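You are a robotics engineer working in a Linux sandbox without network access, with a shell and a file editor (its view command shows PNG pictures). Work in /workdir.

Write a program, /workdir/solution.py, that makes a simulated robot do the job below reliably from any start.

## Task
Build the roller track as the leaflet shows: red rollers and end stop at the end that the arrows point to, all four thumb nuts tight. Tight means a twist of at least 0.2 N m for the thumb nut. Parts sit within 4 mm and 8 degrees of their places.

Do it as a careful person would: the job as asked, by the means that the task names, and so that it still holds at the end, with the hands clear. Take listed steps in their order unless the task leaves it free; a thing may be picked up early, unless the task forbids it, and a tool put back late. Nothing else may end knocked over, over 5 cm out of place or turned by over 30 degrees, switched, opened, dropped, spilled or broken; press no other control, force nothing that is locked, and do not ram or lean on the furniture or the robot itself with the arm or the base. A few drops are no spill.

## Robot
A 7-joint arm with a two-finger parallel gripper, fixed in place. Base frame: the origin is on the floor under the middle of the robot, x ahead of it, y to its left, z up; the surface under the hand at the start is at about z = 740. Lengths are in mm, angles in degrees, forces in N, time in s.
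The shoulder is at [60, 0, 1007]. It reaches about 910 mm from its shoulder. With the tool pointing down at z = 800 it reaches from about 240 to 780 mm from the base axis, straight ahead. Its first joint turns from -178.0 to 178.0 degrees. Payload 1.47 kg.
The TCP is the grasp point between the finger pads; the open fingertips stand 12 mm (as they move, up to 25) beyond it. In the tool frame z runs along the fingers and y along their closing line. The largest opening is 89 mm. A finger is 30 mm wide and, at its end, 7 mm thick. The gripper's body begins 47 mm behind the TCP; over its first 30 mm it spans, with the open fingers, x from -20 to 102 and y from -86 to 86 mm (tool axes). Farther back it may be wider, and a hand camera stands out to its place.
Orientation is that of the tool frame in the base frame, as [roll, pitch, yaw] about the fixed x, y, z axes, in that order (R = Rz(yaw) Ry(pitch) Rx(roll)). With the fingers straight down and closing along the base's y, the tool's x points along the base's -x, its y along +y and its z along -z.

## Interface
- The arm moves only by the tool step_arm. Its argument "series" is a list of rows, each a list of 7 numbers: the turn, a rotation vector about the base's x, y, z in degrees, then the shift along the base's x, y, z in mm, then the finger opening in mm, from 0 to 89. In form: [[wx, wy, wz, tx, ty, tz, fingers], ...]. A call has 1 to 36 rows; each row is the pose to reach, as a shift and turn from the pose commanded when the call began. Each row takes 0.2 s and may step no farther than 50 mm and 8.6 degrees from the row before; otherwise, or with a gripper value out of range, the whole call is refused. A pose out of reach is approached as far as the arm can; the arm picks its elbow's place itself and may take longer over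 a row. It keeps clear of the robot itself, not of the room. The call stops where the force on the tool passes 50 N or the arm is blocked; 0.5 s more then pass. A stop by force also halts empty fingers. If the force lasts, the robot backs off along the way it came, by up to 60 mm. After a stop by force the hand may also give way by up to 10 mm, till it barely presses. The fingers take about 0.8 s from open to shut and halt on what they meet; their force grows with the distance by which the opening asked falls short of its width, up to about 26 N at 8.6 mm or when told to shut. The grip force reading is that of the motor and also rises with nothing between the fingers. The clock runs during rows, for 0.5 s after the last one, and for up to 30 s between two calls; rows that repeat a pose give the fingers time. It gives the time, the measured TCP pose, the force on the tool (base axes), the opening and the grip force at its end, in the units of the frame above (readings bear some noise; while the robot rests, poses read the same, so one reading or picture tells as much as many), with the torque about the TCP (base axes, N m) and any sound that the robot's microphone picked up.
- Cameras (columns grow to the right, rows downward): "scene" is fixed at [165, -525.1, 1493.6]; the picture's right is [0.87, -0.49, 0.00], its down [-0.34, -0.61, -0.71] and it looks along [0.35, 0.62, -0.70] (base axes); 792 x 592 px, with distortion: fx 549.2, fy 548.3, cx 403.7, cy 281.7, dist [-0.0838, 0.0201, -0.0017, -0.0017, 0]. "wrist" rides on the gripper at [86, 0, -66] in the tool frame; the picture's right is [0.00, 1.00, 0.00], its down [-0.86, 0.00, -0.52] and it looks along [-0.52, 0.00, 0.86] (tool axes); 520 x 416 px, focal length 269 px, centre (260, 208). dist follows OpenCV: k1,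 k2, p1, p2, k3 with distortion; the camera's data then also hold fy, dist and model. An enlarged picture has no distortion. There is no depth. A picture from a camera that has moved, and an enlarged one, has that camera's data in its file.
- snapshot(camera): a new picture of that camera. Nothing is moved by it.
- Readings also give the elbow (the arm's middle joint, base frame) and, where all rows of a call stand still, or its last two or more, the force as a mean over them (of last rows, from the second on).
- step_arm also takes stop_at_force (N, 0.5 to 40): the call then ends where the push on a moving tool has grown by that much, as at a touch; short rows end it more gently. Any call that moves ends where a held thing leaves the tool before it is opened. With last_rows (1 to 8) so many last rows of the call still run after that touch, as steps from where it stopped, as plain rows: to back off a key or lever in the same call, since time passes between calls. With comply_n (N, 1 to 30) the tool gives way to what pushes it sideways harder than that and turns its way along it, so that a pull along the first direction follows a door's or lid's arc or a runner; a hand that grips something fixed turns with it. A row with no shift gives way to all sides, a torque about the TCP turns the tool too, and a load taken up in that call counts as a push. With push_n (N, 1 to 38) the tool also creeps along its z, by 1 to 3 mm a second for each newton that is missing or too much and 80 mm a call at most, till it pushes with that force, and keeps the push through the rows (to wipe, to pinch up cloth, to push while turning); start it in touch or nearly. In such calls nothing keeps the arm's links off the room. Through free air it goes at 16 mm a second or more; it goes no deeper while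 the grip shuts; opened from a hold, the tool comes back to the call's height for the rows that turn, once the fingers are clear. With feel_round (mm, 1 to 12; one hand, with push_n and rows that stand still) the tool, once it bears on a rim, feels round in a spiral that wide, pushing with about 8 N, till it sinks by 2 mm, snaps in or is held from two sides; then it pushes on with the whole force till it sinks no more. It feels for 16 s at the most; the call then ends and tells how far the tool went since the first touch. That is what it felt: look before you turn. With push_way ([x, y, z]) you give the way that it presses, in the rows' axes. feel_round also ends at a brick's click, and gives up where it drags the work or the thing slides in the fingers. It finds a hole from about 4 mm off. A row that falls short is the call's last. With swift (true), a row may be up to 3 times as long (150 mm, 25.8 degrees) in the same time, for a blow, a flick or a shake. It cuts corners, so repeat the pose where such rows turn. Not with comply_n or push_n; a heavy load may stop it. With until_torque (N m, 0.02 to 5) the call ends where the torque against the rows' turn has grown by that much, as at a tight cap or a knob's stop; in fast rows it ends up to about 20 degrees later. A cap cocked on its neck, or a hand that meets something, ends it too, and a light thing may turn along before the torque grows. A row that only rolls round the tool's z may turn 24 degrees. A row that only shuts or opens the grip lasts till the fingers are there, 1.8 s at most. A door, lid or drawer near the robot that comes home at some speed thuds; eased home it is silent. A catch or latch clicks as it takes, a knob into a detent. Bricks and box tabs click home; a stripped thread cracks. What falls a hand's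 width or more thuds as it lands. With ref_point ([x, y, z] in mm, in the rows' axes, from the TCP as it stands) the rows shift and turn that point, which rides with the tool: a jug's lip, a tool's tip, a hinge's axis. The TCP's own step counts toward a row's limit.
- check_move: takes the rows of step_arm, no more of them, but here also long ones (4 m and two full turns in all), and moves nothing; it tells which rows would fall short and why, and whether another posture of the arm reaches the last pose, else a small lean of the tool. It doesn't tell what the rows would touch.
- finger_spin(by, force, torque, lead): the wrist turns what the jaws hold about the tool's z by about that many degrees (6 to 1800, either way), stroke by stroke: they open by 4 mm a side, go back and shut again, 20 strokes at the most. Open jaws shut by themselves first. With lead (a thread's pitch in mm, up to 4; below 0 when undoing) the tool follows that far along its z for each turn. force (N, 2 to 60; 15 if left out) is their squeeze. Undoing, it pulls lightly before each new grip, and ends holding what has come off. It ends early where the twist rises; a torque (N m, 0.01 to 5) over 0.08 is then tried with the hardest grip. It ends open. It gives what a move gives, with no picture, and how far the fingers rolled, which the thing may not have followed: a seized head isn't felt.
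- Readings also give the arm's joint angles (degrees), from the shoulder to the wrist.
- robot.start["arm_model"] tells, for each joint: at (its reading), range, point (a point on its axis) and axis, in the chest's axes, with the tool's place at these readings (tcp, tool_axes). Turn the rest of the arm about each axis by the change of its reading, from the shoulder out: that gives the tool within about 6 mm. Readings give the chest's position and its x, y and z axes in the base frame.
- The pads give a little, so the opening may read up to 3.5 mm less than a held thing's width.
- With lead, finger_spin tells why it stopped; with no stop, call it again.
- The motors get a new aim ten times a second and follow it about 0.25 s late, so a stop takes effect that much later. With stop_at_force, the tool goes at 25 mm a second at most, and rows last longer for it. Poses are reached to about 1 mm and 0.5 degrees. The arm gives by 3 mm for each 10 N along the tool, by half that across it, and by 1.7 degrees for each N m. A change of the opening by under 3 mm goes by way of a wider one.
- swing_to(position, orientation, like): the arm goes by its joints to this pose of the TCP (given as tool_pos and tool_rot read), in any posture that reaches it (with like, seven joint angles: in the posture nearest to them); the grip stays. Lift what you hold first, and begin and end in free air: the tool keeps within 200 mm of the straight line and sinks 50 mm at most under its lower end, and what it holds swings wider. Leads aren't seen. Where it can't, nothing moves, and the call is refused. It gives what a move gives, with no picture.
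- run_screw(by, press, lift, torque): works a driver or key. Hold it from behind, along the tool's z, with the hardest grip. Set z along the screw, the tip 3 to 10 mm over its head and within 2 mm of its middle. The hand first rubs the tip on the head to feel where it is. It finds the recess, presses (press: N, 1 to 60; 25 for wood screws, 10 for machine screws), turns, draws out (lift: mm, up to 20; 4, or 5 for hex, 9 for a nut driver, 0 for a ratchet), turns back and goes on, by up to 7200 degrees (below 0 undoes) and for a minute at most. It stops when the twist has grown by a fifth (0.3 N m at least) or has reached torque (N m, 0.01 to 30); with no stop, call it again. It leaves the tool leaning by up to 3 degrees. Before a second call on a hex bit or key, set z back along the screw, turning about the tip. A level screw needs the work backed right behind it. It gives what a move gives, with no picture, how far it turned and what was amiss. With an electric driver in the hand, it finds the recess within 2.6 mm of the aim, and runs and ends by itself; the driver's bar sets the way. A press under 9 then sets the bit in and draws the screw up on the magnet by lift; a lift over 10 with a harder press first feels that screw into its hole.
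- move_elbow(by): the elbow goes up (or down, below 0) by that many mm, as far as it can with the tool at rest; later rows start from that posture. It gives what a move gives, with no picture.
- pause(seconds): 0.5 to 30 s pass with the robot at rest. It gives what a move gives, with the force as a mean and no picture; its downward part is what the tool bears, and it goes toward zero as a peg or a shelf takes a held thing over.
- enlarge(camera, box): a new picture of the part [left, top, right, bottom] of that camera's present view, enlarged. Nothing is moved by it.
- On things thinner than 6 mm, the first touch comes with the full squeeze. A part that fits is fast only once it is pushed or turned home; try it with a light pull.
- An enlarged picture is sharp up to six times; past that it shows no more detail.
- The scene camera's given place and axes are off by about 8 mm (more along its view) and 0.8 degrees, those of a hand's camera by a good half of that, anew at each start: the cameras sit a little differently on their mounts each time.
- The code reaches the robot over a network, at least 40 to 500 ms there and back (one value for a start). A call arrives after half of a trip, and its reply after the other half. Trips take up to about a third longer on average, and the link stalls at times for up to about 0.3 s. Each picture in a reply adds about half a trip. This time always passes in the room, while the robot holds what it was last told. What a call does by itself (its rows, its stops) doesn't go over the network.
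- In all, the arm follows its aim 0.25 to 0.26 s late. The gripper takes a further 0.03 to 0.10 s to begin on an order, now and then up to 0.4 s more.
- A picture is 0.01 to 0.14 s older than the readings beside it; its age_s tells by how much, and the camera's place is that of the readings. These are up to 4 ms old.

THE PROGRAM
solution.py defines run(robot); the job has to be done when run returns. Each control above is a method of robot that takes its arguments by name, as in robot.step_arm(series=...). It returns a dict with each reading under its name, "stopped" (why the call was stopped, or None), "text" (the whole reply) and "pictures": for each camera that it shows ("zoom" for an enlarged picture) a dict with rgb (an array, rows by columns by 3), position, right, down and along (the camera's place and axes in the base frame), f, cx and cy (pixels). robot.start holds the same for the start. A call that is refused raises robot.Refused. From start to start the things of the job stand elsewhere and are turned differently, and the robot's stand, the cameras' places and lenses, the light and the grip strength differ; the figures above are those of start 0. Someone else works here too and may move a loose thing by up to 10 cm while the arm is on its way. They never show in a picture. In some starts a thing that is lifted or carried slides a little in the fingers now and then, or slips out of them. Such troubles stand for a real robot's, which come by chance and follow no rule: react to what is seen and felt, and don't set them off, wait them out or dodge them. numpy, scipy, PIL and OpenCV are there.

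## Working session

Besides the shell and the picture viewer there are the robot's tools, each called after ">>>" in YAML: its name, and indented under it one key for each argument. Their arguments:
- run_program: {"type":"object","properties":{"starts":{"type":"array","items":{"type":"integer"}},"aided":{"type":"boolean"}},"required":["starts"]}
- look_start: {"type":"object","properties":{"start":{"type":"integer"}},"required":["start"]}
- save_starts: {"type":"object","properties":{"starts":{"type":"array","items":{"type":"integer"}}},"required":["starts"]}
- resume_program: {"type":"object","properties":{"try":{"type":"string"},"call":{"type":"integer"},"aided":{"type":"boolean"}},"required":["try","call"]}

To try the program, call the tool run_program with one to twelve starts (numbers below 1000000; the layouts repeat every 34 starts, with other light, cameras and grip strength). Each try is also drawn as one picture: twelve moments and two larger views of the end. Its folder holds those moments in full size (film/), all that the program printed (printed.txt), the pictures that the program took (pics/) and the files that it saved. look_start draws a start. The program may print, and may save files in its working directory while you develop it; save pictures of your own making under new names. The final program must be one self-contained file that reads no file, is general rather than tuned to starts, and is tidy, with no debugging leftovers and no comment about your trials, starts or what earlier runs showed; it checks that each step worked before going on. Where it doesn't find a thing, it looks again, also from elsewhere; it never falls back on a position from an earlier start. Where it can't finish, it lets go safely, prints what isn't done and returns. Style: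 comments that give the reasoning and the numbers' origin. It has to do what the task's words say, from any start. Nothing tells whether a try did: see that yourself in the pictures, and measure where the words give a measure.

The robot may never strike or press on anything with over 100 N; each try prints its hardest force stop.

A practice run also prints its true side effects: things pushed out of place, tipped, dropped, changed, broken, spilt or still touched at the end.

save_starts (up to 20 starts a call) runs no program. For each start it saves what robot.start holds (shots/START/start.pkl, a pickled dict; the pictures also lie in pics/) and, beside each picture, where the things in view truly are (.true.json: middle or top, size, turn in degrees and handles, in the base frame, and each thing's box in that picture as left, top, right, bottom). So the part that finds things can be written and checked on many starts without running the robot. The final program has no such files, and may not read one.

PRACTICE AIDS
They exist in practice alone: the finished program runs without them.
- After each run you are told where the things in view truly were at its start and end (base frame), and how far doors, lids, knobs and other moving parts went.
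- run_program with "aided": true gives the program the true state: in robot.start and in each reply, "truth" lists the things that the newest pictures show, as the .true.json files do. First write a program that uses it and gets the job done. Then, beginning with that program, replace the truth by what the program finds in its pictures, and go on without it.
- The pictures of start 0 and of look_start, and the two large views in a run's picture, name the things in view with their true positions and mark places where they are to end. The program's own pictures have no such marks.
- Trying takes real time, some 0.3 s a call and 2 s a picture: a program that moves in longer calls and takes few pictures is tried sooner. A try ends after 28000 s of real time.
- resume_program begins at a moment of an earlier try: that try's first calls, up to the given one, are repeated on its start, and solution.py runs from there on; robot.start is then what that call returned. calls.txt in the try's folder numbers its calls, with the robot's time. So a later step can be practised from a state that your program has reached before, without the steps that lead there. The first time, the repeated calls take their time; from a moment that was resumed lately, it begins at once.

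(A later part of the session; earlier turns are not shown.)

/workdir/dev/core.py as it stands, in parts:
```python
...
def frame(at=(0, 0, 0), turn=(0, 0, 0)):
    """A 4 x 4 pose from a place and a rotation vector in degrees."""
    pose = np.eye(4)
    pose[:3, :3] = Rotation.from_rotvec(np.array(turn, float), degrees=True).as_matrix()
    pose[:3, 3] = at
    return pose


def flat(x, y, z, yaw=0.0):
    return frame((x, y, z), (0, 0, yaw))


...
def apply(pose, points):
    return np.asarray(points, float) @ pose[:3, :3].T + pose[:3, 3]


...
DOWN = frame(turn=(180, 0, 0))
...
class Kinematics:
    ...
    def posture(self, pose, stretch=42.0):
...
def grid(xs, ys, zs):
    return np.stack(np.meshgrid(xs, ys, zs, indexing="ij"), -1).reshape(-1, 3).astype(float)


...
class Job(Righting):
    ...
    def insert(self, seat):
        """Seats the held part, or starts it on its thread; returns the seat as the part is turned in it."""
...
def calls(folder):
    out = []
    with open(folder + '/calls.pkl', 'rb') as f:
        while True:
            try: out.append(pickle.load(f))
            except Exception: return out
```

```bash
cd /workdir; grep -n -E "shove|grasp none|=====|TROUBLE|base " runs/020_start12/dev.log | cut -c1-220 | head -70; echo; grep -n -E "shove|^bar|lower|seated" runs/020_start38/dev.log | cut -c1-200 | tail -50
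```

```text
20:base [731.44  15.6  740.15] -98.94 (0.63 0.99 1.00) 10 [ 4.27 -5.3   1.98] [ 0.33 -0.04 -0.57]
72:===== 0 notched rail 21 tilt 0.00 [-194.55 -114.2    -0.71]
86:measure (0.78 0.98 0.67) slid [ 0.63  0.01 -0.07] [ 0.   -0.11  0.27] base 0.62 [ 0.04 -0.25 -0.24] -0.05 err [ 0.  -0.9 -0.2  0.5  0. ]
88:measure (0.80 1.00 0.67) slid [ 0.09  0.02 -0.06] [ 0.   -0.03  0.03] base 0.62 [-0.02  0.06 -0.05] 0.04 err [ 0.3 -0.2 -0.6  0.1  0. ]
93:shove [-19.99  -0.47   0.  ] [-3.  -1.2  0.7] [0.7, -0.6, -2.2]
96:base crept [-1.14  1.25 -0.09] 0.06 0.71 [-0.2 -0.6  0.1  0.1  0. ]
98:===== 1 notched rail 39 tilt 0.00 [-279.43 -132.74   -0.43]
113:measure (0.69 1.00 0.67) slid [ 0.06  0.01 -0.21] [-0.    0.08  0.12] base 0.80 [ 0.03  0.28 -0.12] -0.04 err [ 0.7 -1.  -0.3  0.5  0. ]
115:measure (0.73 1.00 0.67) slid [ 0.03  0.05 -0.02] [-0.01  0.04 -0.05] base 0.80 [-0.15  0.06 -0.39] 0.01 err [ 0.4 -1.1 -0.5  0.   0. ]
120:shove [-16.    -0.37   0.  ] [-1.6 -0.3  0.4] [0.5, -0.7, -2.8]
123:base crept [0.02 0.77 0.23] -0.12 0.77 [ 0.4 -1.   0.4 -0.   0. ]
125:===== 2 plain roller 58 tilt 0.00 [ 283.27 -186.93   18.59]
140:measure (0.55 0.51 1.00) slid [-0.27  0.04 -0.07] [0.   0.08 0.18] base 0.69 [-0.33 -0.44 -0.23] 0.09 err [ 0.4 -0.6  0.5  0.  90. ]
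142:measure (0.54 0.51 1.00) slid [-0.15  0.08 -0.04] [0.   0.1  0.02] base 0.67 [-0.01  0.31 -0.22] 0.05 err [ 0.2  0.1 -0.1  0.  90. ]
148:base crept [ 0.04 -0.25  0.  ] -0.03 0.70 [ 0.1 -0.6  0.1  0.1  0. ]
150:===== 3 plain roller 76 tilt 0.00 [ 276.4  -145.59   18.68]
165:measure (0.51 0.56 1.00) slid [-0.26 -0.02 -0.01] [ 0.    0.24 -0.01] base 0.71 [ 0.22  0.26 -0.02] -0.09 err [ 0.6 -0.1  0.7  0.1 90. ]
167:measure (0.58 0.54 1.00) slid [-0.08  0.04 -0.09] [-0.    0.04 -0.09] base 0.68 [ 0.18  0.02 -0.32] 0.05 err [ 0.2 -0.   0.  -0.1 90. ]
173:base crept [-1.49 -0.19  0.06] -0.21 0.62 [ 0.3  0.5  0.2 -0.2  0. ]
175:===== 4 red roller 94 tilt 0.00 [ 272.08 -103.78   18.74]
190:measure (0.70 0.95 1.00) slid [-0.19  0.08 -0.28] [-0.    0.21  0.19] base 0.71 [-0.1   0.12 -0.47] -0.10 err [ 1.2  0.3  0.2  0.2 90. ]
192:measure (0.68 1.00 1.00) slid [-0.21 -0.04 -0.15] [-0.    0.31  0.11] base 0.72 [ 0.04 -0.46 -0.49] -0.01 err [ 0.7 -0.   0.1 -0.2 91. ]
198:base crept [-0.07  0.25 -0.2 ] 0.05 0.71 [ 0.3  0.6 -0.1 -0.2  0. ]
200:===== 5 plain roller 112 tilt 0.00 [265.02 -61.02  18.61]
215:measure (0.46 0.54 1.00) slid [ 0.33 -0.09 -0.07] [-0.   -0.06  0.08] base 0.73 [ 0.15  0.07 -0.17] 0.04 err [ 1.2  0.2 -0.2 -0.2 90. ]
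217:measure (0.53 0.72 1.00) slid [ 0.06 -0.09 -0.09] [-0.    0.06 -0.01] base 0.69 [-0.23 -0.35 -0.21] 0.22 err [ 0.8 -0.3  0.1 -0.2 90. ]
223:base crept [-0.32  0.22 -0.34] -0.23 0.70 [ 0.3  1.  -0.2 -0.2  0. ]
225:===== 6 plain roller 130 tilt 0.00 [258.74 -19.69  18.62]
240:measure (0.42 0.62 1.00) slid [ 0.51 -0.03 -0.1 ] [ 0.    0.04 -0.02] base 0.70 [-0.02 -0.06 -0.68] 0.22 err [ 1.4  0.  -0.5 -0.2 90. ]
242:measure (0.61 0.72 1.00) slid [ 0.14 -0.09 -0.06] [ 0.    0.02 -0.04] base 0.69 [-0.11 -0.24 -0.65] -0.13 err [ 0.4 -0.3 -0.4 -0.4 90. ]
248:base crept [-0.09  0.4  -0.78] 0.11 0.70 [ 0.4  1.2 -0.6 -0.   0. ]
250:===== 7 red roller 148 tilt 0.00 [252.53  20.41  18.76]
265:measure (0.70 0.95 1.00) slid [0.25 0.02 0.07] [ 0.   -0.38  0.26] base 0.72 [ 0.32 -0.14 -0.31] -0.10 err [ 1.  -0.6  0.   0.1 90. ]
267:measure (0.72 1.00 1.00) slid [ 0.19 -0.08 -0.28] [-0.   -0.13 -0.09] base 0.72 [ 0.03 -0.16 -0.21] 0.01 err [ 0.   0.3 -0.5 -0.1 90. ]
273:base crept [0.76 0.14 0.31] -0.09 0.76 [ 0.1  0.1  0.5 -0.2  0. ]
275:===== 8 plain roller 166 tilt 0.00 [244.36  63.33  18.69]
290:measure (0.46 0.56 1.00) slid [ 0.71  0.01 -0.03] [ 0.    0.06 -0.05] base 0.75 [-0.18  0.01 -0.09] 0.05 err [ 0.5 -0.1  0.2  0.6 90. ]
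292:measure (0.60 0.51 1.00) slid [ 0.14 -0.08 -0.07] [ 0.    0.04 -0.05] base 0.76 [-0.05 -0.09 -0.21] -0.05 err [ 0.6  0.2 -0.3  0.5 90. ]
298:base crept [0.04 0.16 0.06] -0.03 0.73 [ 0.2  0.3  0.2 -0.2  0. ]
300:===== 9 plain roller 184 tilt 0.00 [237.75 104.56  18.65]
315:measure (0.48 0.56 1.00) slid [ 0.18 -0.06 -0.  ] [ 0.   -0.01 -0.07] base 0.74 [ 0.12  0.   -0.23] -0.01 err [ 0.6 -0.7  0.5 -0.2 90. ]
317:measure (0.59 0.69 1.00) slid [-0.1  -0.04  0.04] [0.   0.11 0.  ] base 0.74 [-0.27 -0.08 -0.13] -0.01 err [ 0.8  0.2  0.2 -0.3 90. ]
323:base crept [0.08 0.13 0.22] -0.05 0.73 [ 0.2  0.4  0.4 -0.3  0. ]
325:===== 10 guide bar 202 tilt 0.00 [-331.28 -146.71   -0.5 ]
340:measure (0.92 0.99 0.68) slid [-0.09  0.05  0.31] [-0.01 -0.26  0.16] base 0.73 [0.71 0.21 0.15] 0.27 err [-0.  -0.9  0.2  0.   0. ]
342:measure (0.94 0.97 0.68) slid [-0.06 -0.06 -0.06] [0.   0.04 0.03] base 0.75 [0.05 0.26 0.55] -0.10 err [ 0.7 -0.3  0.3  0.1  0. ]
347:shove [-3.46  0.56 -0.  ] [-1.6 -0.2  0.1] [1.2, 0.1, 4.2]
350:base crept [-0.18  0.84  0.14] 0.07 0.72 [ 0.3 -0.6  0.3 -0.1  0. ]
353:===== 11 guide bar 221 tilt 0.00 [-385.25 -132.24   -0.66]
367:measure (0.93 0.97 0.63) slid [-0.11  0.03  0.35] [-0.   -0.18 -0.03] base 0.82 [-0.24 -0.8   0.01] 0.04 err [ 0.3 -0.8 -0.1 -0.2  0. ]
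369:measure (0.93 1.00 0.63) slid [ 0.05 -0.    0.11] [-0.   -0.06 -0.01] base 0.81 [-0.28 -0.04 -0.07] 0.02 err [ 0.5  0.  -0.3 -0.1  0. ]
374:shove [-3.46  0.55 -0.  ] [-1.3 -0.1  0.6] [6.8, -0.3, -1.5]
377:base crept [-0.29  0.23  0.7 ] 0.14 0.70 [-1.1  0.3  0.9  0.1  0. ]
380:===== 12 thumb nut 239 tilt 0.00 [ -42.13 -250.47   -0.42]
381:grasp none
382:===== 12 thumb nut 239 tilt 0.00 [ -89.15 -258.76   -0.26]
383:grasp none
384:===== 12 thumb nut 239 tilt 0.00 [  26.86 -192.72   -0.43]
385:grasp none
386:===== 12 thumb nut 239 tilt 0.00 [ -90.54 -189.22   -0.42]
387:grasp none
415:===== 12 thumb nut 265 tilt 0.00 [  -4.29 -256.22    0.19]
416:grasp none
417:===== 12 thumb nut 265 tilt 0.00 [ -89.15 -258.76   -0.26]
418:grasp none
419:===== 12 thumb nut 265 tilt 0.00 [  26.86 -192.72   -0.43]
420:grasp none
421:===== 12 thumb nut 265 tilt 0.00 [ -90.54 -189.22   -0.42]
422:grasp none
450:===== 12 thumb nut 291 tilt 0.00 [  -4.95 -255.9     0.08]

91:lower 0.09 [-0.3, -0.1, -1.2] [-0.02, 0.04, -0.01] [-0.12  0.99 -0.09]
95:seated notched rail 0.72 0.94 [ 0.8   0.2  -0.05] [ 0.   -0.    0.01] err [-0.5 -0.9  0.3  0.2  0. ]
116:lower 0.12 [-0.8, 0.2, -1.8] [0.0, 0.04, -0.02] [-0.69  0.63 -0.12]
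120:seated notched rail 0.74 1.00 [ 0.66  0.17 -0.18] [-0.    0.07 -0.25] err [-0.2 -0.4  0.1 -0.   0. ]
141:lower -0.51 [-0.1, 0.5, 0.1] [-0.02, -0.04, 0.03] [0.45 0.21 0.52]
145:seated plain roller 0.71 1.00 [ 0.19 -0.6   0.5 ] [-0.    0.22 -0.13] err [-0.3 -0.7  0.9 -0.  90. ]
166:lower 0.10 [-0.3, 0.1, 1.2] [0.0, 0.07, 0.0] [ 0.74  0.09 -0.09]
170:seated plain roller 0.67 1.00 [-0.05  0.62  0.64] [ 0.   -0.18 -0.38] err [ 0.3 -0.9  1.1 -0.3 90. ]
191:lower -0.23 [-0.1, -0.5, 0.6] [0.0, 0.04, -0.03] [0.23 0.01 0.23]
195:seated red roller 0.77 1.00 [0.09 0.37 0.53] [ 0.   -0.26 -0.15] err [ 0.   0.3  0.9  0.  90. ]
216:lower -0.47 [0.5, 0.4, 0.5] [-0.02, 0.05, 0.02] [0.23 0.32 0.47]
220:seated plain roller 0.72 1.00 [-0.13  0.85  0.33] [ 0.   -0.16  0.01] err [ 0.3  0.1  0.7  0.2 90. ]
241:lower -0.08 [0.3, 0.6, 1.2] [0.0, 0.06, -0.02] [0.44 0.4  0.08]
245:seated plain roller 0.71 1.00 [-0.1   0.53  0.57] [ 0.   -0.23 -0.02] err [ 0.3 -0.6  1.   0.3 90. ]
266:lower -0.01 [-0.3, -0.1, 0.6] [-0.06, 0.05, 0.03] [0.52 0.55 0.01]
270:seated red roller 0.76 1.00 [-0.32  0.03  0.49] [ 0.   -0.26 -0.02] err [-0.2 -0.3  0.9  0.3 90. ]
291:lower -0.07 [0.6, -0.3, 0.2] [0.02, 0.02, 0.02] [0.12 0.07 0.07]
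295:seated plain roller 0.69 1.00 [0.04 0.55 0.61] [ 0.   -0.18 -0.07] err [-0.2 -0.6  1.   0.2 90. ]
316:lower 0.02 [-0.3, 0.7, 1.0] [0.0, 0.02, 0.01] [ 0.04  0.18 -0.02]
320:seated plain roller 0.66 1.00 [0.41 1.14 0.64] [ 0.   -0.16 -0.24] err [ 0.2 -0.3  1.   0.  90. ]
341:lower 0.17 [-0.2, -1.2, 4.0] [0.07, 0.08, 0.08] [ 0.46 -0.34 -0.18]
343:shove [-3.49 -0.2  -0.  ] [-0.7  0.2  0.2] [6.2, 0.3, 1.9]
347:seated guide bar 0.88 1.00 [0.03 0.89 0.24] [ 0.    0.16 -0.2 ] err [-1.  -0.6 -0.3  0.1  0. ]
348:bar [-0.03 46.11 40.24] 179.80 -1.00
368:lower 0.74 [0.7, -0.1, 0.8] [-0.15, 0.01, -0.02] [ 0.32 -0.95 -0.74]
370:shove [-3.49 -0.19 -0.  ] [-0.8 -0.1  0.5] [5.9, 0.5, -1.8]
374:seated guide bar 0.83 1.00 [-0.45  0.57  0.21] [-0.    0.11 -0.1 ] err [-1.   0.2 -0.4  0.1  0. ]
375:bar [  0.45 -47.57  40.21] 179.90 -1.00
395:lower 7.71 [-1.9, -0.8, 1.0] [0.06, -0.06, 0.0] [-1.52 -0.04 -7.71]
403:seated thumb nut 0.82 1.00 [-0.94  0.58  0.07] [-0.   -0.02 -0.  ] err [nan nan nan nan]
423:lower 6.15 [-0.2, 0.7, 1.2] [-0.04, -0.02, -0.05] [-1.11 -0.26 -6.15]
431:seated thumb nut 0.81 1.00 [-0.27  0.5   0.19] [-0.  0.  0.] err [nan nan nan nan]
451:lower 7.48 [0.6, -0.3, -0.1] [0.01, 0.03, 0.0] [-1.15 -0.25 -7.48]
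459:seated thumb nut 0.83 1.00 [-0.69  0.73  0.03] [0.   0.01 0.  ] err [nan nan nan nan]
479:lower 6.68 [3.2, -2.2, -3.6] [-0.03, -0.06, -0.06] [-1.84  0.23 -6.68]
487:seated thumb nut 0.85 1.00 [0.13 0.12 0.2 ] [-0.    0.02 -0.  ] err [nan nan nan nan]
508:lower 0.56 [0.0, 0.5, 1.0] [0.02, -0.02, 0.0] [ 0.87  0.3  -0.57]
512:seated sensor bridge 0.80 0.69 [-0.27  0.23  0.21] [0.   0.17 0.32] err [-0.6 -0.5  0.5 -0.7  0. ]
533:lower -1.68 [-1.0, -1.2, 3.2] [-0.05, 0.01, -0.02] [0.6  0.1  1.68]
537:seated tray sensor 0.86 0.44 [ 0.75  0.2  -0.32] [-0. -0. -0.] err [-0.8 -0.3  1.  36.9  0. ]
557:lower 0.01 [-0.8, 0.1, 3.2] [0.05, 0.06, -0.02] [-0.19  0.5  -0.01]
561:seated end stop 0.87 0.65 [-0.17 -0.54  0.55] [0.   0.07 0.1 ] err [ 0.  -0.1  0.8  0.2  0. ]
568:seated sensor bridge 0.55 0.88 [-0.73 -0.4  -0.18] [ 0.   -0.06 -0.03] err [ 0.2 -0.1  0.1  0.   0. ]
569:seated tray sensor 0.83 0.83 [ 0.45 -0.09 -0.14] [-0.  0. -0.] err [-1.  -1.5  1.2 37.   0. ]
570:seated end stop 0.91 0.99 [-0.54 -0.94  0.21] [-0.    0.05  0.14] err [-1.3 -0.1  0.5  0.2  0. ]
```

```bash
cd /workdir; ls dev; cat dev/tr.sh; nproc
```

```text
__pycache__
basic.py
build.py
core.py
dimfit.py
ev.py
exam.py
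final.py
hooks.py
moves.py
pics.py
sheet.py
sol_drop.py
sol_feel.py
sol_main.py
sol_seq.py
tr.sh
vis.py
for d in /workdir/runs/$1_start*; do echo "--- ${d##*start}"; awk '/^=====/{p=$0} /^TROUBLE/{c[p]++; print substr(p,7) " -> " substr($0,9)} /left the tool|sound/{print "      " $1, $2, "t", $(index($0,"swing")?4:11), substr($0, index($0," g "), 90)} /Error/{print}' $d/dev.log | cut -c1-160 | head -${2:-9}; done
2
```

```bash
cd /workdir; sed -n 84,124p runs/020_start12/dev.log | cut -c1-330; sed -n 338,350p runs/020_start38/dev.log | cut -c1-330
```

```text
   #29 step_ [0.0, -0.0, 0.0, 0.0, 0.0, 65.0, 0.0] t 53.40 [649.2, 225.4, 855.3] [-179.9, 0.1, -179.4] F [0.1, -0.1, -2.2] g 18.00 28.50
   #30 swing  t 55.70 [685.9, 22.6, 854.8] [-179.9, -0.2, 81.4] F [-0.1, -0.3, -1.6] g 18.00 27.70
measure (0.78 0.98 0.67) slid [ 0.63  0.01 -0.07] [ 0.   -0.11  0.27] base 0.62 [ 0.04 -0.25 -0.24] -0.05 err [ 0.  -0.9 -0.2  0.5  0. ]
   #32 step_ [0.1, -0.0, -0.3, -0.2, 0.6, -11.0, 0.0] t 57.20 [685.2, 23.4, 843.0] [-179.9, -0.1, 81.0] F [-0.6, 0.0, -2.5] g 18.00 27.70
measure (0.80 1.00 0.67) slid [ 0.09  0.02 -0.06] [ 0.   -0.03  0.03] base 0.62 [-0.02  0.06 -0.05] 0.04 err [ 0.3 -0.2 -0.6  0.1  0. ]
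   #34 step_ [0.0, -0.0, 0.0, 0.0, 0.1, 0.2, 0.0] t 58.40 [685.3, 23.4, 843.5] [-179.9, -0.2, 81.0] F [0.0, 0.6, -1.2] g 18.00 27.90
   #35 step_ [0.0, 0.0, 0.0, 0.0, 0.0, -63.0, 0.0] t 63.00 [685.3, 23.7, 784.6] [-179.9, -0.1, 81.0] F [0.1, -0.2, -1.5] g 18.00 27.90 stopped in row 18: the force
lower -0.29 [0.1, -0.2, -1.5] [0.01, -0.02, 0.01] [0.41 0.27 0.29]
   #36 step_ [-0.0, 0.0, 0.0, -20.0, -0.5, 0.0, 0.0] t 64.90 [682.3, 22.5, 785.3] [179.8, -0.3, 81.1] F [0.7, -0.6, -2.2] g 18.00 27.80 stopped in row 5: the force 
shove [-19.99  -0.47   0.  ] [-3.  -1.2  0.7] [0.7, -0.6, -2.2]
   #37 step_ [0.0, 0.0, 0.0, 0.0, 0.0, 0.0, 23.0] t 66.20 [681.6, 23.3, 784.3] [-179.8, 0.0, 81.1] F [0.2, 0.7, 0.3] g 22.50 0.20
   #38 step_ [0.0, -0.0, -0.0, 0.0, 0.0, 45.0, 23.0] t 67.40 [682.3, 23.7, 829.3] [-179.8, 0.0, 81.1] F [0.1, 0.2, -1.5] g 22.50 0.00
base crept [-1.14  1.25 -0.09] 0.06 0.71 [-0.2 -0.6  0.1  0.1  0. ]
seated notched rail 0.71 1.00 [ 0.53 -0.75  0.19] [ 0.    0.11 -0.  ] err [ 0.5 -0.8  0.2  0.1  0. ]
===== 1 notched rail 39 tilt 0.00 [-279.43 -132.74   -0.43]
grasp 0.35 30 [ 0.    0.   34.13] [-0.  0.  0.]
travel 80 0 [641.87 311.99 845.11] 178.16
   #40 step_ [0.0, -0.0, -0.0, 0.0, 0.0, 15.0, 23.0] t 69.00 [682.0, 22.4, 843.5] [-179.8, 0.0, 81.1] F [0.3, 0.0, -0.8] g 22.50 0.10
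   #41 swing  t 71.20 [641.8, 312.4, 845.1] [-179.9, 0.1, 178.3] F [0.2, -0.8, 0.1] g 22.50 0.10
check notched rail 0.82 0.98 0.84 moved [-0.86  0.14  0.19] [-0.    0.    0.02] err [ 0.7 -0.2 -0.2  0.2  0. ]
grasp 0.00 30 [ 0.    0.   34.13] [-0.  0.  0.]
   #43 step_ [0.0, -0.0, 0.0, 0.9, -0.2, -44.3, 30.0] t 73.90 [643.0, 312.0, 800.4] [-179.9, 0.0, 178.1] F [0.4, -0.2, -0.6] g 29.60 0.10
check notched rail 0.83 0.98 0.83 moved [ 0.12 -0.12  0.04] [-0.  0.  0.] err [ 0.6 -0.1 -0.2  0.2  0. ]
   #45 step_ [0.0, -0.0, 0.0, -0.1, 0.1, -26.8, 30.0] t 76.00 [643.1, 312.2, 773.9] [-180.0, 0.0, 178.1] F [-0.2, 0.9, 0.3] g 29.60 0.20
   #46 step_ [0.0, 0.0, 0.0, 0.0, 0.0, 0.0, 0.0] t 77.20 [643.0, 312.4, 774.0] [-180.0, 0.0, 178.1] F [-0.4, -0.1, 1.9] g 18.00 28.20
   #47 step_ [-0.0, 0.0, 0.0, 0.0, 0.0, 16.0, 0.0] t 78.20 [643.1, 311.3, 790.3] [-180.0, 0.0, 178.1] F [0.1, 0.1, -2.5] g 18.00 28.20
travel 80 0 [766.18   7.65 854.05] 81.02
   #48 step_ [-0.0, 0.0, 0.0, 0.0, 0.0, 64.0, 0.0] t 79.50 [642.3, 311.4, 854.2] [-180.0, 0.0, 178.1] F [-0.4, 0.1, -2.3] g 18.00 28.20
   #49 swing  t 81.60 [766.7, 7.1, 853.9] [179.9, 0.0, 81.4] F [-0.6, -0.5, -2.6] g 18.00 28.10
measure (0.69 1.00 0.67) slid [ 0.06  0.01 -0.21] [-0.    0.08  0.12] base 0.80 [ 0.03  0.28 -0.12] -0.04 err [ 0.7 -1.  -0.3  0.5  0. ]
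   #51 step_ [0.1, -0.0, -0.2, 10.3, -0.1, -10.8, 0.0] t 83.30 [776.9, 7.5, 842.9] [179.9, 0.0, 80.9] F [-0.3, -0.2, -2.0] g 18.00 28.30
measure (0.73 1.00 0.67) slid [ 0.03  0.05 -0.02] [-0.01  0.04 -0.05] base 0.80 [-0.15  0.06 -0.39] 0.01 err [ 0.4 -1.1 -0.5  0.   0. ]
   #53 step_ [0.0, 0.0, 0.1, 0.1, 0.1, -0.2, 0.0] t 84.40 [776.7, 7.8, 842.8] [179.9, 0.1, 80.9] F [-0.7, 0.1, -2.2] g 18.00 27.50
   #54 step_ [0.0, 0.0, 0.0, 0.0, 0.0, -63.0, 0.0] t 88.90 [776.4, 8.0, 784.2] [-180.0, 0.1, 80.9] F [-0.8, 0.1, -1.0] g 18.00 27.80 stopped in row 18: the force
lower 0.16 [-0.8, 0.1, -1.0] [0.12, -0.03, 0.01] [ 0.33 -0.22 -0.16]
   #55 step_ [0.0, 0.0, 0.0, -16.0, -0.4, 0.0, 0.0] t 90.70 [774.8, 7.7, 784.6] [179.9, 0.0, 80.9] F [0.5, -0.7, -2.8] g 18.00 28.30 stopped in row 4: the force 
shove [-16.    -0.37   0.  ] [-1.6 -0.3  0.4] [0.5, -0.7, -2.8]
   #56 step_ [0.0, 0.0, 0.0, 0.0, 0.0, 0.0, 23.0] t 91.70 [774.0, 7.0, 783.5] [179.9, 0.0, 80.9] F [0.0, 0.3, 0.8] g 22.50 0.10
   #57 step_ [-0.0, -0.0, 0.0, 0.0, 0.0, 45.0, 23.0] t 92.90 [774.1, 7.2, 827.7] [179.9, 0.0, 80.9] F [-0.5, -0.3, -1.1] g 22.50 0.00
base crept [0.02 0.77 0.23] -0.12 0.77 [ 0.4 -1.   0.4 -0.   0. ]
seated notched rail 0.71 0.98 [-0.1   0.24 -0.12] [0.   0.07 0.08] err [ 0.6 -1.4 -0.1  0.   0. ]
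measure (0.94 0.94 0.75) slid [-0.1   0.01  0.17] [0.   0.12 0.01] base 0.73 [0.08 0.13 0.33] 0.01 err [-0.6 -0.3  0.8  0.1  0. ]
   #214 step_ [0.1, 0.0, 0.0, 0.1, -0.0, 0.1, 0.0] t 315.10 [719.9, -38.0, 840.1] [-179.9, 0.1, -86.6] F [-0.2, 0.9, -1.3] g 18.20 27.70
   #215 step_ [0.0, 0.0, 0.0, 0.0, 0.0, -33.0, 0.0] t 318.10 [720.4, -37.5, 810.3] [-179.7, 0.2, -86.6] F [-0.2, -1.2, 4.0] g 18.20 28.20
lower 0.17 [-0.2, -1.2, 4.0] [0.07, 0.08, 0.08] [ 0.46 -0.34 -0.18]
   #216 step_ [-0.0, 0.0, -0.0, -3.5, -0.2, 0.0, 0.0] t 319.20 [719.7, -37.3, 810.5] [-179.4, 0.2, -86.6] F [6.2, 0.3, 1.9] g 18.20 27.70
shove [-3.49 -0.2  -0.  ] [-0.7  0.2  0.2] [6.2, 0.3, 1.9]
   #217 step_ [0.0, 0.0, 0.0, 0.0, 0.0, 0.0, 23.0] t 320.60 [719.7, -37.3, 810.3] [-179.5, 0.2, -86.6] F [-0.1, 0.1, -0.8] g 23.10 0.20
   #218 step_ [-0.0, 0.0, -0.0, 0.0, 0.0, 45.0, 23.0] t 321.90 [717.5, -37.2, 851.0] [-179.9, 0.5, -86.6] F [-1.1, -0.8, -0.7] g 23.10 0.00
base crept [0.84 0.53 0.32] -0.01 0.68 [-1.1  0.6  0.7  0.3  0. ]
seated guide bar 0.88 1.00 [0.03 0.89 0.24] [ 0.    0.16 -0.2 ] err [-1.  -0.6 -0.3  0.1  0. ]
bar [-0.03 46.11 40.24] 179.80 -1.00
===== 11 guide bar 219 tilt 0.00 [-375.21  -45.92   -0.63]
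grasp 0.25 30 [-0.   -0.   29.63] [ -0.  -0. 180.]
```

```bash
cd /workdir; python3 - <<'E'
import sys; sys.path.insert(0,'dev')
import core
c=core.calls('runs/020_start12')
for n in (36,55):
    print(c[n][1]); print(c[n][2]['text'][:900])
for t in c[0][2]['truth']: print(t)
E
ls runs/020_start12 runs/020_start12/film
```

```text
{'series': [[-1.7748576969585654e-18, 8.874261452109322e-19, 7.388132931128919e-17, -2.856368108907678, -0.06653219173888202, 0.0, 0.0], [-3.549715393917131e-18, 1.7748522904218644e-18, 1.4776265862257838e-16, -5.712736217815356, -0.13306438347776403, 0.0, 0.0], [-5.324573090875696e-18, 2.6622784356327964e-18, 2.2164398793386757e-16, -8.569104326723034, -0.19959657521664603, 0.0, 0.0], [-7.099430787834261e-18, 3.549704580843729e-18, 2.9552531724515676e-16, -11.425472435630711, -0.26612876695552806, 0.0, 0.0], [-8.874288484792827e-18, 4.437130726054661e-18, 3.694066465564459e-16, -14.281840544538388, -0.3326609586944101, 0.0, 0.0], [-1.0649146181751391e-17, 5.324556871265593e-18, 4.4328797586773513e-16, -17.138208653446068, -0.39919315043329207, 0.0, 0.0], [-1.2424003878709957e-17, 6.211983016476525e-18, 5.171693051790244e-16, -19.994576762353745, -0.4657253421721741, 0.0, 0.0]], 'stop_at_force': 20}
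t: 64.9
tool_pos: [682.3, 22.5, 785.3]
tool_rot: [179.8, -0.3, 81.1]
force: [0.7, -0.6, -2.2]
moment: [0.01, -0.02, -0.07]
grip_width: 18.0
grasp_force: 27.8
joint angles: [0.9, 41.4, 1.4, 88.5, -0.8, 49.9, -78.6]
elbow: [292.6, 3.4, 1191.1]
joints allow a turn about the tool's z of: [280.0, -120.0]
chest position: [0.1, -0.0, 1007.0]
chest axes: [[1.0, 0.0, -0.0001], [0.0, 1.0, 0.0], [0.0001, 0.0, 1.0]]
stopped in row 5: the force on the tool changed by as much as was asked; the commanded pose now lies on the row's line, as far along as the tool got
{'series': [[1.157129644823558e-18, 1.4632474375410962e-19, 1.7620244737916577e-16, -2.665954434350226, -0.06162844375384324, 0.0, 0.0], [2.314259289647116e-18, 2.9264948750821923e-19, 3.5240489475833155e-16, -5.331908868700452, -0.12325688750768649, 0.0, 0.0], [3.471388934470674e-18, 4.3897423126232885e-19, 5.286073421374973e-16, -7.9978633030506785, -0.18488533126152973, 0.0, 0.0], [4.628518579294232e-18, 5.852989750164385e-19, 7.048097895166631e-16, -10.663817737400905, -0.24651377501537297, 0.0, 0.0], [5.78564822411779e-18, 7.316237187705482e-19, 8.810122368958289e-16, -13.32977217175113, -0.3081422187692162, 0.0, 0.0], [6.942777868941348e-18, 8.779484625246577e-19, 1.0572146842749946e-15, -15.995726606101357, -0.36977066252305946, 0.0, 0.0]], 'stop_at_force': 20}
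t: 90.7
tool_pos: [774.8, 7.7, 784.6]
tool_rot: [179.9, 0.0, 80.9]
force: [0.5, -0.7, -2.8]
moment: [-0.02, 0.0, 0.01]
grip_width: 18.0
grasp_force: 28.3
joint angles: [1.5, 66.6, -2.3, 43.3, 2.2, 69.9, -81.0]
elbow: [347.8, 4.9, 1074.8]
joints allow a turn about the tool's z of: [270.0, -100.0]
chest position: [0.1, -0.0, 1007.0]
chest axes: [[1.0, 0.0, -0.0001], [0.0, 1.0, 0.0], [0.0001, 0.0, 1.0]]
stopped in row 4: the force on the tool changed by as much as was asked; the commanded pose now lies on the row's line, as far along as the tool got
{'name': 'track base', 'centre': [731.0, 16.0, 772.0], 'size': [340.0, 150.0, 65.0], 'yaw': -99.0, 'tilt': 0, 'foot_top_z': [740.0, 805.0]}
{'name': 'notched rail', 'centre': [649.0, 226.0, 755.0], 'size': [320.0, 18.0, 30.0], 'yaw': 0.0, 'tilt': 0, 'foot_top_z': [740.0, 770.0]}
{'name': 'guide bar', 'centre': [638.0, 367.0, 753.0], 'size': [320.0, 18.0, 27.0], 'yaw': 4.0, 'tilt': 0, 'foot_top_z': [740.0, 767.0]}
{'name': 'notched rail', 'centre': [642.0, 312.0, 755.0], 'size': [320.0, 18.0, 30.0], 'yaw': 178.0, 'tilt': 0, 'foot_top_z': [740.0, 770.0]}
{'name': 'guide bar', 'centre': [659.0, 417.0, 753.0], 'size': [320.0, 18.0, 27.0], 'yaw': 1.0, 'tilt': 0, 'foot_top_z': [740.0, 767.0]}
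{'name': 'plain roller', 'centre': [500.0, -235.0, 759.0], 'size': [22.0, 22.0, 102.0], 'yaw': 0.0, 'tilt': 90, 'foot_top_z': [748.0, 770.0]}
{'name': 'plain roller', 'centre': [542.0, -235.0, 759.0], 'size': [22.0, 22.0, 102.0], 'yaw': 0.0, 'tilt': 90, 'foot_top_z': [748.0, 770.0]}
{'name': 'plain roller', 'centre': [626.0, -235.0, 759.0], 'size': [22.0, 22.0, 102.0], 'yaw': 0.0, 'tilt': 90, 'foot_top_z': [748.0, 770.0]}
{'name': 'plain roller', 'centre': [668.0, -235.0, 759.0], 'size': [22.0, 22.0, 102.0], 'yaw': 0.0, 'tilt': 90, 'foot_top_z': [748.0, 770.0]}
{'name': 'plain roller', 'centre': [752.0, -235.0, 759.0], 'size': [22.0, 22.0, 102.0], 'yaw': 0.0, 'tilt': 90, 'foot_top_z': [748.0, 770.0]}
{'name': 'plain roller', 'centre': [794.0, -235.0, 759.0], 'size': [22.0, 22.0, 102.0], 'yaw': 0.0, 'tilt': 90, 'foot_top_z': [748.0, 770.0]}
{'name': 'brake roller', 'centre': [584.0, -235.0, 759.0], 'size': [22.0, 22.0, 102.0], 'yaw': 0.0, 'tilt': 90, 'foot_top_z': [748.0, 770.0]}
{'name': 'brake roller', 'centre': [710.0, -235.0, 759.0], 'size': [22.0, 22.0, 102.0], 'yaw': 0.0, 'tilt': 90, 'foot_top_z': [748.0, 770.0]}
{'name': 'end stop', 'centre': [532.0, -59.0, 750.0], 'size': [24.0, 112.0, 20.0], 'yaw': 54.0, 'tilt': 0, 'foot_top_z': [740.0, 760.0]}
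{'name': 'sensor bridge', 'centre': [701.0, -337.0, 765.0], 'size': [28.0, 112.0, 50.0], 'yaw': -113.0, 'tilt': 0, 'foot_top_z': [740.0, 790.0]}
{'name': 'tray sensor', 'centre': [580.0, 36.0, 755.0], 'size': [24.0, 24.0, 30.0], 'yaw': -40.0, 'tilt': 0, 'foot_top_z': [740.0, 770.0]}
runs/020_start12:
calls.pkl
calls.txt
dev.log
film
film.png
fit
pics
printed.txt
solution.py
state_0021.pkl
state_0039.pkl
state_0058.pkl
state_0076.pkl
state_0094.pkl
state_0112.pkl
state_0130.pkl
state_0148.pkl
state_0166.pkl
state_0184.pkl
state_0202.pkl
state_0221.pkl
state_0239.pkl
state_0265.pkl
state_0291.pkl
state_0317.pkl
state_0343.pkl
state_0369.pkl
state_0395.pkl
state_0421.pkl
state_0447.pkl
state_0473.pkl
state_0499.pkl
state_0525.pkl
state_0551.pkl
state_0577.pkl

runs/020_start12/film:
00_0s.png
01_51s.png
02_76s.png
03_114s.png
04_162s.png
05_206s.png
06_285s.png
07_356s.png
08_515s.png
09_726s.png
10_819s.png
11_951s.png
```

View /workdir/shots/12/pics/000_scene.png

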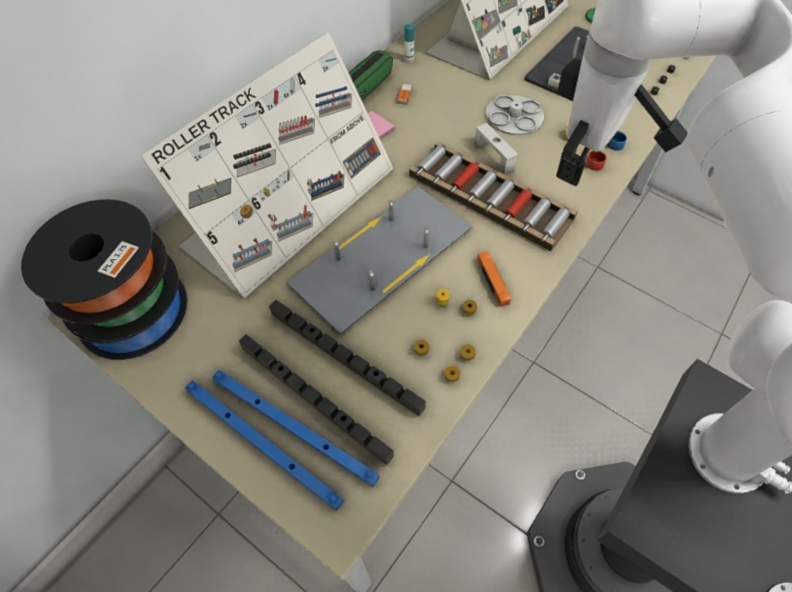

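```bash
cd /workdir; grep -n -i -B2 -A22 "def haul\|def drag\|def draw_" src_v3/*.py | cut -c1-200 | head -80; grep -l -i "haul\|drag" runs/*/dev.log | head; ls runs | grep -E "start(12|46)$"
```

```text
005_start12
011_start12
020_start12
```

```bash
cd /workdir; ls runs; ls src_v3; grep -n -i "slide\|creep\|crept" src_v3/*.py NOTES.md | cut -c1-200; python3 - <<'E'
import sys,glob; sys.path.insert(0,'dev')
import core, numpy as np
# how far did the base move in any run
for d in sorted(glob.glob('runs/*')):
    try: c=core.calls(d)
    except Exception: continue
    ps=[(i,[t for t in r.get('truth',[]) if t['name']=='track base']) for i,(n,k,r) in enumerate(c)]
    ps=[(i,t[0]['centre'][:2]+[t[0]['yaw']]) for i,t in ps if t]
    if not ps: continue
    ch=[(i,p) for (i,p),(j,q) in zip(ps[1:],ps) if np.abs(np.subtract(p,q)).max()>=2]
    if ch: print(d,ps[0][1],ch[:6])
E
```

```text
001_start0
003_start0
004_start0
005_start1
005_start12
005_start18
005_start3
005_start6
005_start9
006_start0
007_start0
008_start0
009_start0
010_start0
011_start0
011_start1
011_start12
011_start3
012_start1
012_start10
012_start11
012_start13
012_start14
012_start2
012_start4
012_start5
012_start6
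012_start7
012_start8
012_start9
013_start34
013_start36
013_start37
013_start38
013_start41
013_start44
013_start47
013_start49
013_start50
013_start51
013_start52
013_start53
014_start38
015_start36
016_start51
017_start38
018_start36
019_start3
020_start12
020_start38
__pycache__
p1_geom.py
p2_shapes.py
p3_vision.py
p4_arm.py
p5_bench.py
p6_job.py
src_v3/p6_job.py:238:        log("base crept", (inv(self.base) @ base)[:3, 3], yaw_of(inv(self.base) @ base), edge_score(views, self.track(), base, [(shape, base @ turned)]), error(BASE, base))  #dbg
runs/012_start13 [678.0, 50.0, -87.0] [(287, [675.0, 51.0, -86.0]), (293, [673.0, 52.0, -85.0]), (294, [602.0, 15.0, -67.0])]
runs/012_start2 [676.0, 18.0, -89.0] [(320, [673.0, 16.0, -87.0])]
runs/012_start4 [674.0, -41.0, -87.0] [(267, [671.0, -40.0, -86.0]), (344, [668.0, -39.0, -85.0])]
runs/012_start5 [611.0, -66.0, -88.0] [(282, [607.0, -68.0, -90.0])]
```

```bash
cd /workdir; grep -E "#(28[3-9]|29[0-5]) " runs/012_start13/dev.log | cut -c1-260; echo; grep -E "#(31[6-9]|32[01]) " runs/012_start2/dev.log | cut -c1-260; echo;  grep -E "#(27[89]|28[0-3]) " runs/012_start5/dev.log | cut -c1-260; python3 - <<'E'
import sys,glob; sys.path.insert(0,'dev')
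import core, numpy as np
np.set_printoptions(precision=0,suppress=True)
import json
for s in range(20):
    t=json.load(open(glob.glob(f'shots/{s}/pics/*scene.true.json')[0]))
    t=t if isinstance(t,list) else t.get('things',t)
    b=[x for x in t if x['name']=='track base'][0]
    p=core.flat(*b['centre'][:2],740,b['yaw'])
    st=core.apply(p,core.grid((-68,68),(-47,47),[0]))
    print(s,b['centre'][:2],b['yaw'],np.linalg.norm(st[:,:2]-(60,0),axis=1).max().round())
E
```

```text
   #283 step_ [0.0, -0.0, 0.0, 0.0, 0.0, 2.5, 0.0] t 421.20 [721.8, 120.6, 830.9] [179.9, -0.1, -17.4] F [-0.3, -3.4, -1.6] g 26.10 27.90
   #284 step_ [0.0, 0.0, 0.0, 0.0, 0.0, 0.0, 0.0] t 422.60 [721.8, 120.6, 830.9] [180.0, -0.1, -17.4] F [0.6, -4.1, -1.2] g 26.10 27.80
   #285 step_ [0.0, -0.0, 0.0, 0.0, 0.0, -2.0, 0.0] t 423.40 [721.8, 120.6, 830.9] [179.9, -0.1, -17.4] F [-0.7, -4.3, 0.1] g 26.10 28.00
   #286 step_ [0.0, 0.0, 0.0, 0.0, 0.0, 6.2, 0.0] t 424.10 [721.8, 120.6, 830.9] [179.9, -0.1, -17.5] F [4.8, -3.1, -8.4] g 26.10 28.50
   #287 step_ [0.0, 0.0, -0.0, 0.0, 0.0, 11.0, 0.0] t 425.40 [718.3, 122.3, 831.1] [179.7, 0.6, -17.4] F [4.4, -0.6, -21.0] g 26.10 28.10
   #288 swing  t 429.30 [716.4, 123.0, 832.2] [-179.4, -0.9, 152.8] F [-2.2, 2.7, -20.3] g 26.10 27.80
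   #290 step_ [0.2, 0.3, 0.1, -0.4, 0.2, -11.0, 0.0] t 431.80 [716.4, 123.0, 832.3] [-179.6, -1.0, 153.2] F [-3.0, 0.0, -5.2] g 26.10 27.90 stopped in row 2: the force 
   #293 step_ [0.0, -0.0, 0.0, 0.0, 0.0, 15.4, 0.0] t 434.20 [713.0, 124.0, 833.3] [-179.4, -1.6, 153.3] F [2.6, 2.4, -23.3] g 26.10 27.50
   #294 swing  t 436.60 [617.4, 89.9, 864.1] [179.1, -0.5, 76.3] F [0.6, -0.9, 0.4] g 0.00 21.00 stops so far: 1, the hardest at 50 N stopped: the force on the tool passed its limit at 50 N (the readings are from after the stop); the commanded pose is now the 

   #316 step_ [0.0, -0.0, -0.0, 0.0, 0.0, 2.5, 0.0] t 603.00 [628.6, 84.9, 830.5] [-179.9, -0.2, -19.1] F [-4.0, 2.7, -1.2] g 26.00 27.50
   #317 step_ [0.0, 0.0, 0.0, 0.0, 0.0, 0.0, 0.0] t 604.80 [628.6, 84.9, 830.5] [-179.9, -0.1, -19.2] F [-3.9, 2.9, -1.3] g 26.00 27.50
   #318 step_ [0.0, -0.0, -0.0, 0.0, 0.0, -2.0, 0.0] t 605.90 [628.5, 84.9, 830.5] [-179.9, -0.2, -19.2] F [-1.5, 2.1, 1.0] g 26.00 27.80
   #319 step_ [0.0, -0.0, -0.0, 0.0, 0.0, 7.5, 0.0] t 607.10 [628.5, 84.9, 830.5] [-179.9, -0.3, -19.2] F [4.4, 3.1, -11.7] g 26.00 27.90
   #320 step_ [0.0, -0.0, -0.0, 0.0, 0.0, 11.5, 0.0] t 608.50 [624.8, 81.7, 835.6] [179.3, 0.3, -19.1] F [0.9, -0.4, -26.2] g 26.00 28.10
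   #321 swing  t 612.90 [632.1, 87.0, 857.9] [179.5, 0.1, 151.1] F [-0.8, -0.6, -0.4] g 0.00 21.70 stopped: the held thing left the tool; the commanded pose is now the measured one

   #278 step_ [0.0, 0.0, -0.0, 0.0, 0.0, 2.5, 0.0] t 429.60 [660.9, -132.9, 830.7] [179.9, -0.3, -47.8] F [1.2, 0.1, -1.4] g 25.30 25.60
   #279 step_ [0.0, 0.0, 0.0, 0.0, 0.0, 0.0, 0.0] t 431.00 [660.9, -132.9, 830.7] [179.9, -0.2, -47.7] F [0.4, -0.5, -2.8] g 25.30 25.70
   #280 step_ [0.0, -0.0, -0.0, 0.0, 0.0, -2.0, 0.0] t 431.90 [660.9, -133.0, 830.7] [179.9, -0.2, -47.7] F [-1.5, 0.4, 2.0] g 25.30 25.80
   #281 step_ [0.0, -0.0, -0.0, 0.0, 0.0, 8.5, 0.0] t 432.90 [660.9, -132.9, 830.7] [179.8, -0.3, -47.7] F [7.2, -1.8, -11.6] g 25.30 26.30
   #282 step_ [0.0, 0.0, -0.0, 0.0, 0.0, 11.4, 0.0] t 434.30 [654.8, -136.1, 831.5] [179.3, 0.3, -48.1] F [3.7, -6.7, -24.7] g 25.30 25.90
   #283 swing  t 438.90 [659.0, -130.9, 849.1] [180.0, -0.3, 122.1] F [0.1, 0.8, -1.0] g 25.30 26.00
0 [612.0, 96.0] -87.0 618.0
1 [708.0, -7.0] -97.0 705.0
2 [676.0, 18.0] -89.0 667.0
3 [649.0, 136.0] 100.0 658.0
4 [674.0, -41.0] -87.0 673.0
5 [611.0, -66.0] -88.0 615.0
6 [602.0, -65.0] -95.0 599.0
7 [573.0, -24.0] -92.0 565.0
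8 [610.0, 106.0] -83.0 615.0
9 [522.0, -113.0] -91.0 539.0
10 [650.0, -50.0] -90.0 648.0
11 [714.0, -42.0] -94.0 706.0
12 [731.0, 16.0] -99.0 732.0
13 [678.0, 50.0] -87.0 672.0
14 [589.0, -87.0] -89.0 597.0
15 [653.0, -28.0] 89.0 646.0
16 [600.0, -79.0] -91.0 604.0
17 [618.0, -31.0] -90.0 613.0
18 [614.0, 33.0] -87.0 606.0
19 [548.0, 51.0] -89.0 547.0
```

```bash
cd /workdir; python3 - <<'E'
import sys,glob; sys.path.insert(0,'dev')
import core, numpy as np
from core import *
c=core.calls('runs/020_start12')
k=Kinematics(c[0][2]); print(k.range.tolist()); print(k.points.round(0).tolist())
for z in (800,825,835,845,860):
    out=[]
    for r in range(760,812,4):
        j=k.posture(frame((r,0,z))@DOWN,5)
        out.append('%d:%s'%(r,'-' if j is None else round(j[3])))
    print(z,*out)
E
grep -c . runs/011_start12/dev.log; grep -E "reach" runs/*/dev.log | cut -c1-260 | head -10
```

```text
[[-175.0, 175.0], [-116.0, 118.0], [-175.0, 175.0], [-3.0, 181.0], [-175.0, 175.0], [-95.0, 178.0], [-175.0, 175.0]]
[[60.0, -0.0, 1007.0], [60.0, -0.0, 1007.0], [92.0, 199.0, 1220.0], [133.0, 173.0, 1238.0], [401.0, -39.0, 1321.0], [401.0, -39.0, 1321.0], [454.0, -94.0, 1224.0]]
800 760:54 764:51 768:48 772:45 776:41 780:35 784:23 788:- 792:- 796:- 800:- 804:- 808:-
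825 760:53 764:50 768:46 772:43 776:38 780:31 784:- 788:- 792:- 796:- 800:- 804:- 808:-
835 760:52 764:49 768:46 772:42 776:36 780:28 784:- 788:- 792:- 796:- 800:- 804:- 808:-
845 760:51 764:48 768:44 772:40 776:34 780:- 784:- 788:- 792:- 796:- 800:- 804:- 808:-
860 760:49 764:46 768:42 772:37 776:30 780:- 784:- 788:- 792:- 796:- 800:- 804:- 808:-
15
runs/012_start13/dev.log:   #195 step_ [0.0, 0.0, 0.0, 18.9, -6.6, -77.5, 0.0] t 288.60 [748.6, -239.9, 786.8] [180.0, -1.9, -75.1] F [-0.5, -0.6, 0.0] g 21.60 27.80 out of reach, approached as far as the arm can: row 17 (row 17: the arm is stretched; short by
runs/012_start13/dev.log:   #197 step_ [0.0, 0.0, 0.0, 0.0, 0.0, 98.6, 29.0] t 290.80 [747.2, -239.4, 815.5] [-179.9, -2.0, -75.1] F [1.0, -0.7, -0.4] g 28.50 0.00 out of reach, approached as far as the arm can: row 3 (row 3: the arm is stretched; short by 14.
```

```bash
cd /workdir; head -40 runs/020_start12/calls.txt | cut -c1-100 | tail -8; cat > solution.py <<'E'
import numpy as np
def run(robot):
    print(robot.start['tool_pos'])
    for i in range(8):
        r = robot.step_arm(series=[[0,0,0,-2*(k+1),0,0,0] for k in range(2)], stop_at_force=38)
        print(r['tool_pos'], r['tool_rot'], r['force'], r['moment'], r['grip_width'], r['stopped'])
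E
```

```text
33 57.3 s snapshot
34 58.4 s step_arm
35 63.0 s step_arm
36 64.9 s step_arm
37 66.2 s step_arm
38 67.4 s step_arm
39 67.5 s snapshot
40 69.0 s step_arm
```

>>> resume_program:
  try: "020_start12"
  call: 35

```text
start 12: the program ran to its end; ended at 71 s after 8 calls; force stops 0; side effects: rt rail0 is still touched; picture: runs/021_start12/film.png
truly, at the start (base frame, mm): track base middle [731.0, 16.0, 772.0], turned -99.0 degrees; notched rail middle [649.0, 226.0, 755.0], turned 0.0 degrees; guide bar middle [638.0, 367.0, 753.0], turned 4.0 degrees; notched rail middle [642.0, 312.0, 755.0], turned 178.0 degrees; guide bar middle [659.0, 417.0, 753.0], turned 1.0 degrees; plain roller middle [500.0, -235.0, 759.0], turned 0.0 degrees; plain roller middle [542.0, -235.0, 759.0], turned 0.0 degrees; plain roller middle [626.0, -235.0, 759.0], turned 0.0 degrees; plain roller middle [668.0, -235.0, 759.0], turned 0.0 degrees; plain roller middle [752.0, -235.0, 759.0], turned 0.0 degrees; plain roller middle [794.0, -235.0, 759.0], turned 0.0 degrees; brake roller middle [584.0, -235.0, 759.0], turned 0.0 degrees; brake roller middle [710.0, -235.0, 759.0], turned 0.0 degrees; end stop middle [532.0, -59.0, 750.0], turned 54.0 degrees; sensor bridge middle [701.0, -337.0, 765.0], turned -113.0 degrees; tray sensor middle [580.0, 36.0, 755.0], turned -40.0 degrees
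truly, at the end (base frame, mm): track base middle [713.0, 17.0, 772.0], turned -99.0 degrees; notched rail middle [666.0, 23.0, 774.0], turned -99.0 degrees; guide bar middle [638.0, 367.0, 753.0], turned 4.0 degrees; notched rail middle [642.0, 312.0, 755.0], turned 178.0 degrees; guide bar middle [659.0, 417.0, 753.0], turned 1.0 degrees; plain roller middle [500.0, -235.0, 759.0], turned 0.0 degrees; plain roller middle [542.0, -235.0, 759.0], turned 0.0 degrees; plain roller middle [626.0, -235.0, 759.0], turned 0.0 degrees; plain roller middle [668.0, -235.0, 759.0], turned 0.0 degrees; brake roller middle [584.0, -235.0, 759.0], turned 0.0 degrees; end stop middle [532.0, -59.0, 750.0], turned 54.0 degrees; sensor bridge middle [701.0, -337.0, 765.0], turned -113.0 degrees; tray sensor middle [580.0, 36.0, 755.0], turned -40.0 degrees; thumb nut middle [486.0, 145.0, 748.0], turned -178.0 degrees; thumb nut middle [487.0, 97.0, 748.0], turned -4.0 degrees; thumb nut middle [555.0, 135.0, 748.0], turned -111.0 degrees
[685.3, 23.5, 784.4]
[683.8, 23.2, 785.3] [179.9, -0.2, 81.0] [5.8, -0.2, -3.4] [0.02, -0.03, -0.02] 17.9 None
[683.5, 23.0, 785.7] [179.5, -0.3, 81.0] [15.5, 0.6, -6.5] [0.0, -0.06, 0.0] 17.9 None
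[680.6, 22.8, 787.4] [179.3, -0.3, 81.1] [17.2, -0.9, -6.3] [-0.11, -0.04, 0.02] 17.9 None
[678.0, 22.8, 788.8] [179.0, -0.4, 81.1] [20.7, -0.8, -3.9] [0.04, -0.07, 0.06] 17.9 None
[674.8, 23.0, 790.0] [179.0, -0.3, 81.1] [18.7, -0.8, -2.4] [-0.03, -0.06, 0.09] 17.9 None
[671.3, 23.2, 791.4] [178.9, -0.4, 81.1] [19.9, -1.7, -2.0] [0.36, -0.14, 0.24] 17.9 None
[667.8, 23.0, 792.5] [178.7, -0.5, 81.1] [18.8, -0.6, 0.4] [0.09, -0.08, 0.27] 17.9 None
[665.1, 23.2, 793.1] [178.6, -0.5, 81.1] [18.3, 0.5, 0.5] [-0.01, -0.09, -0.13] 17.9 None
```

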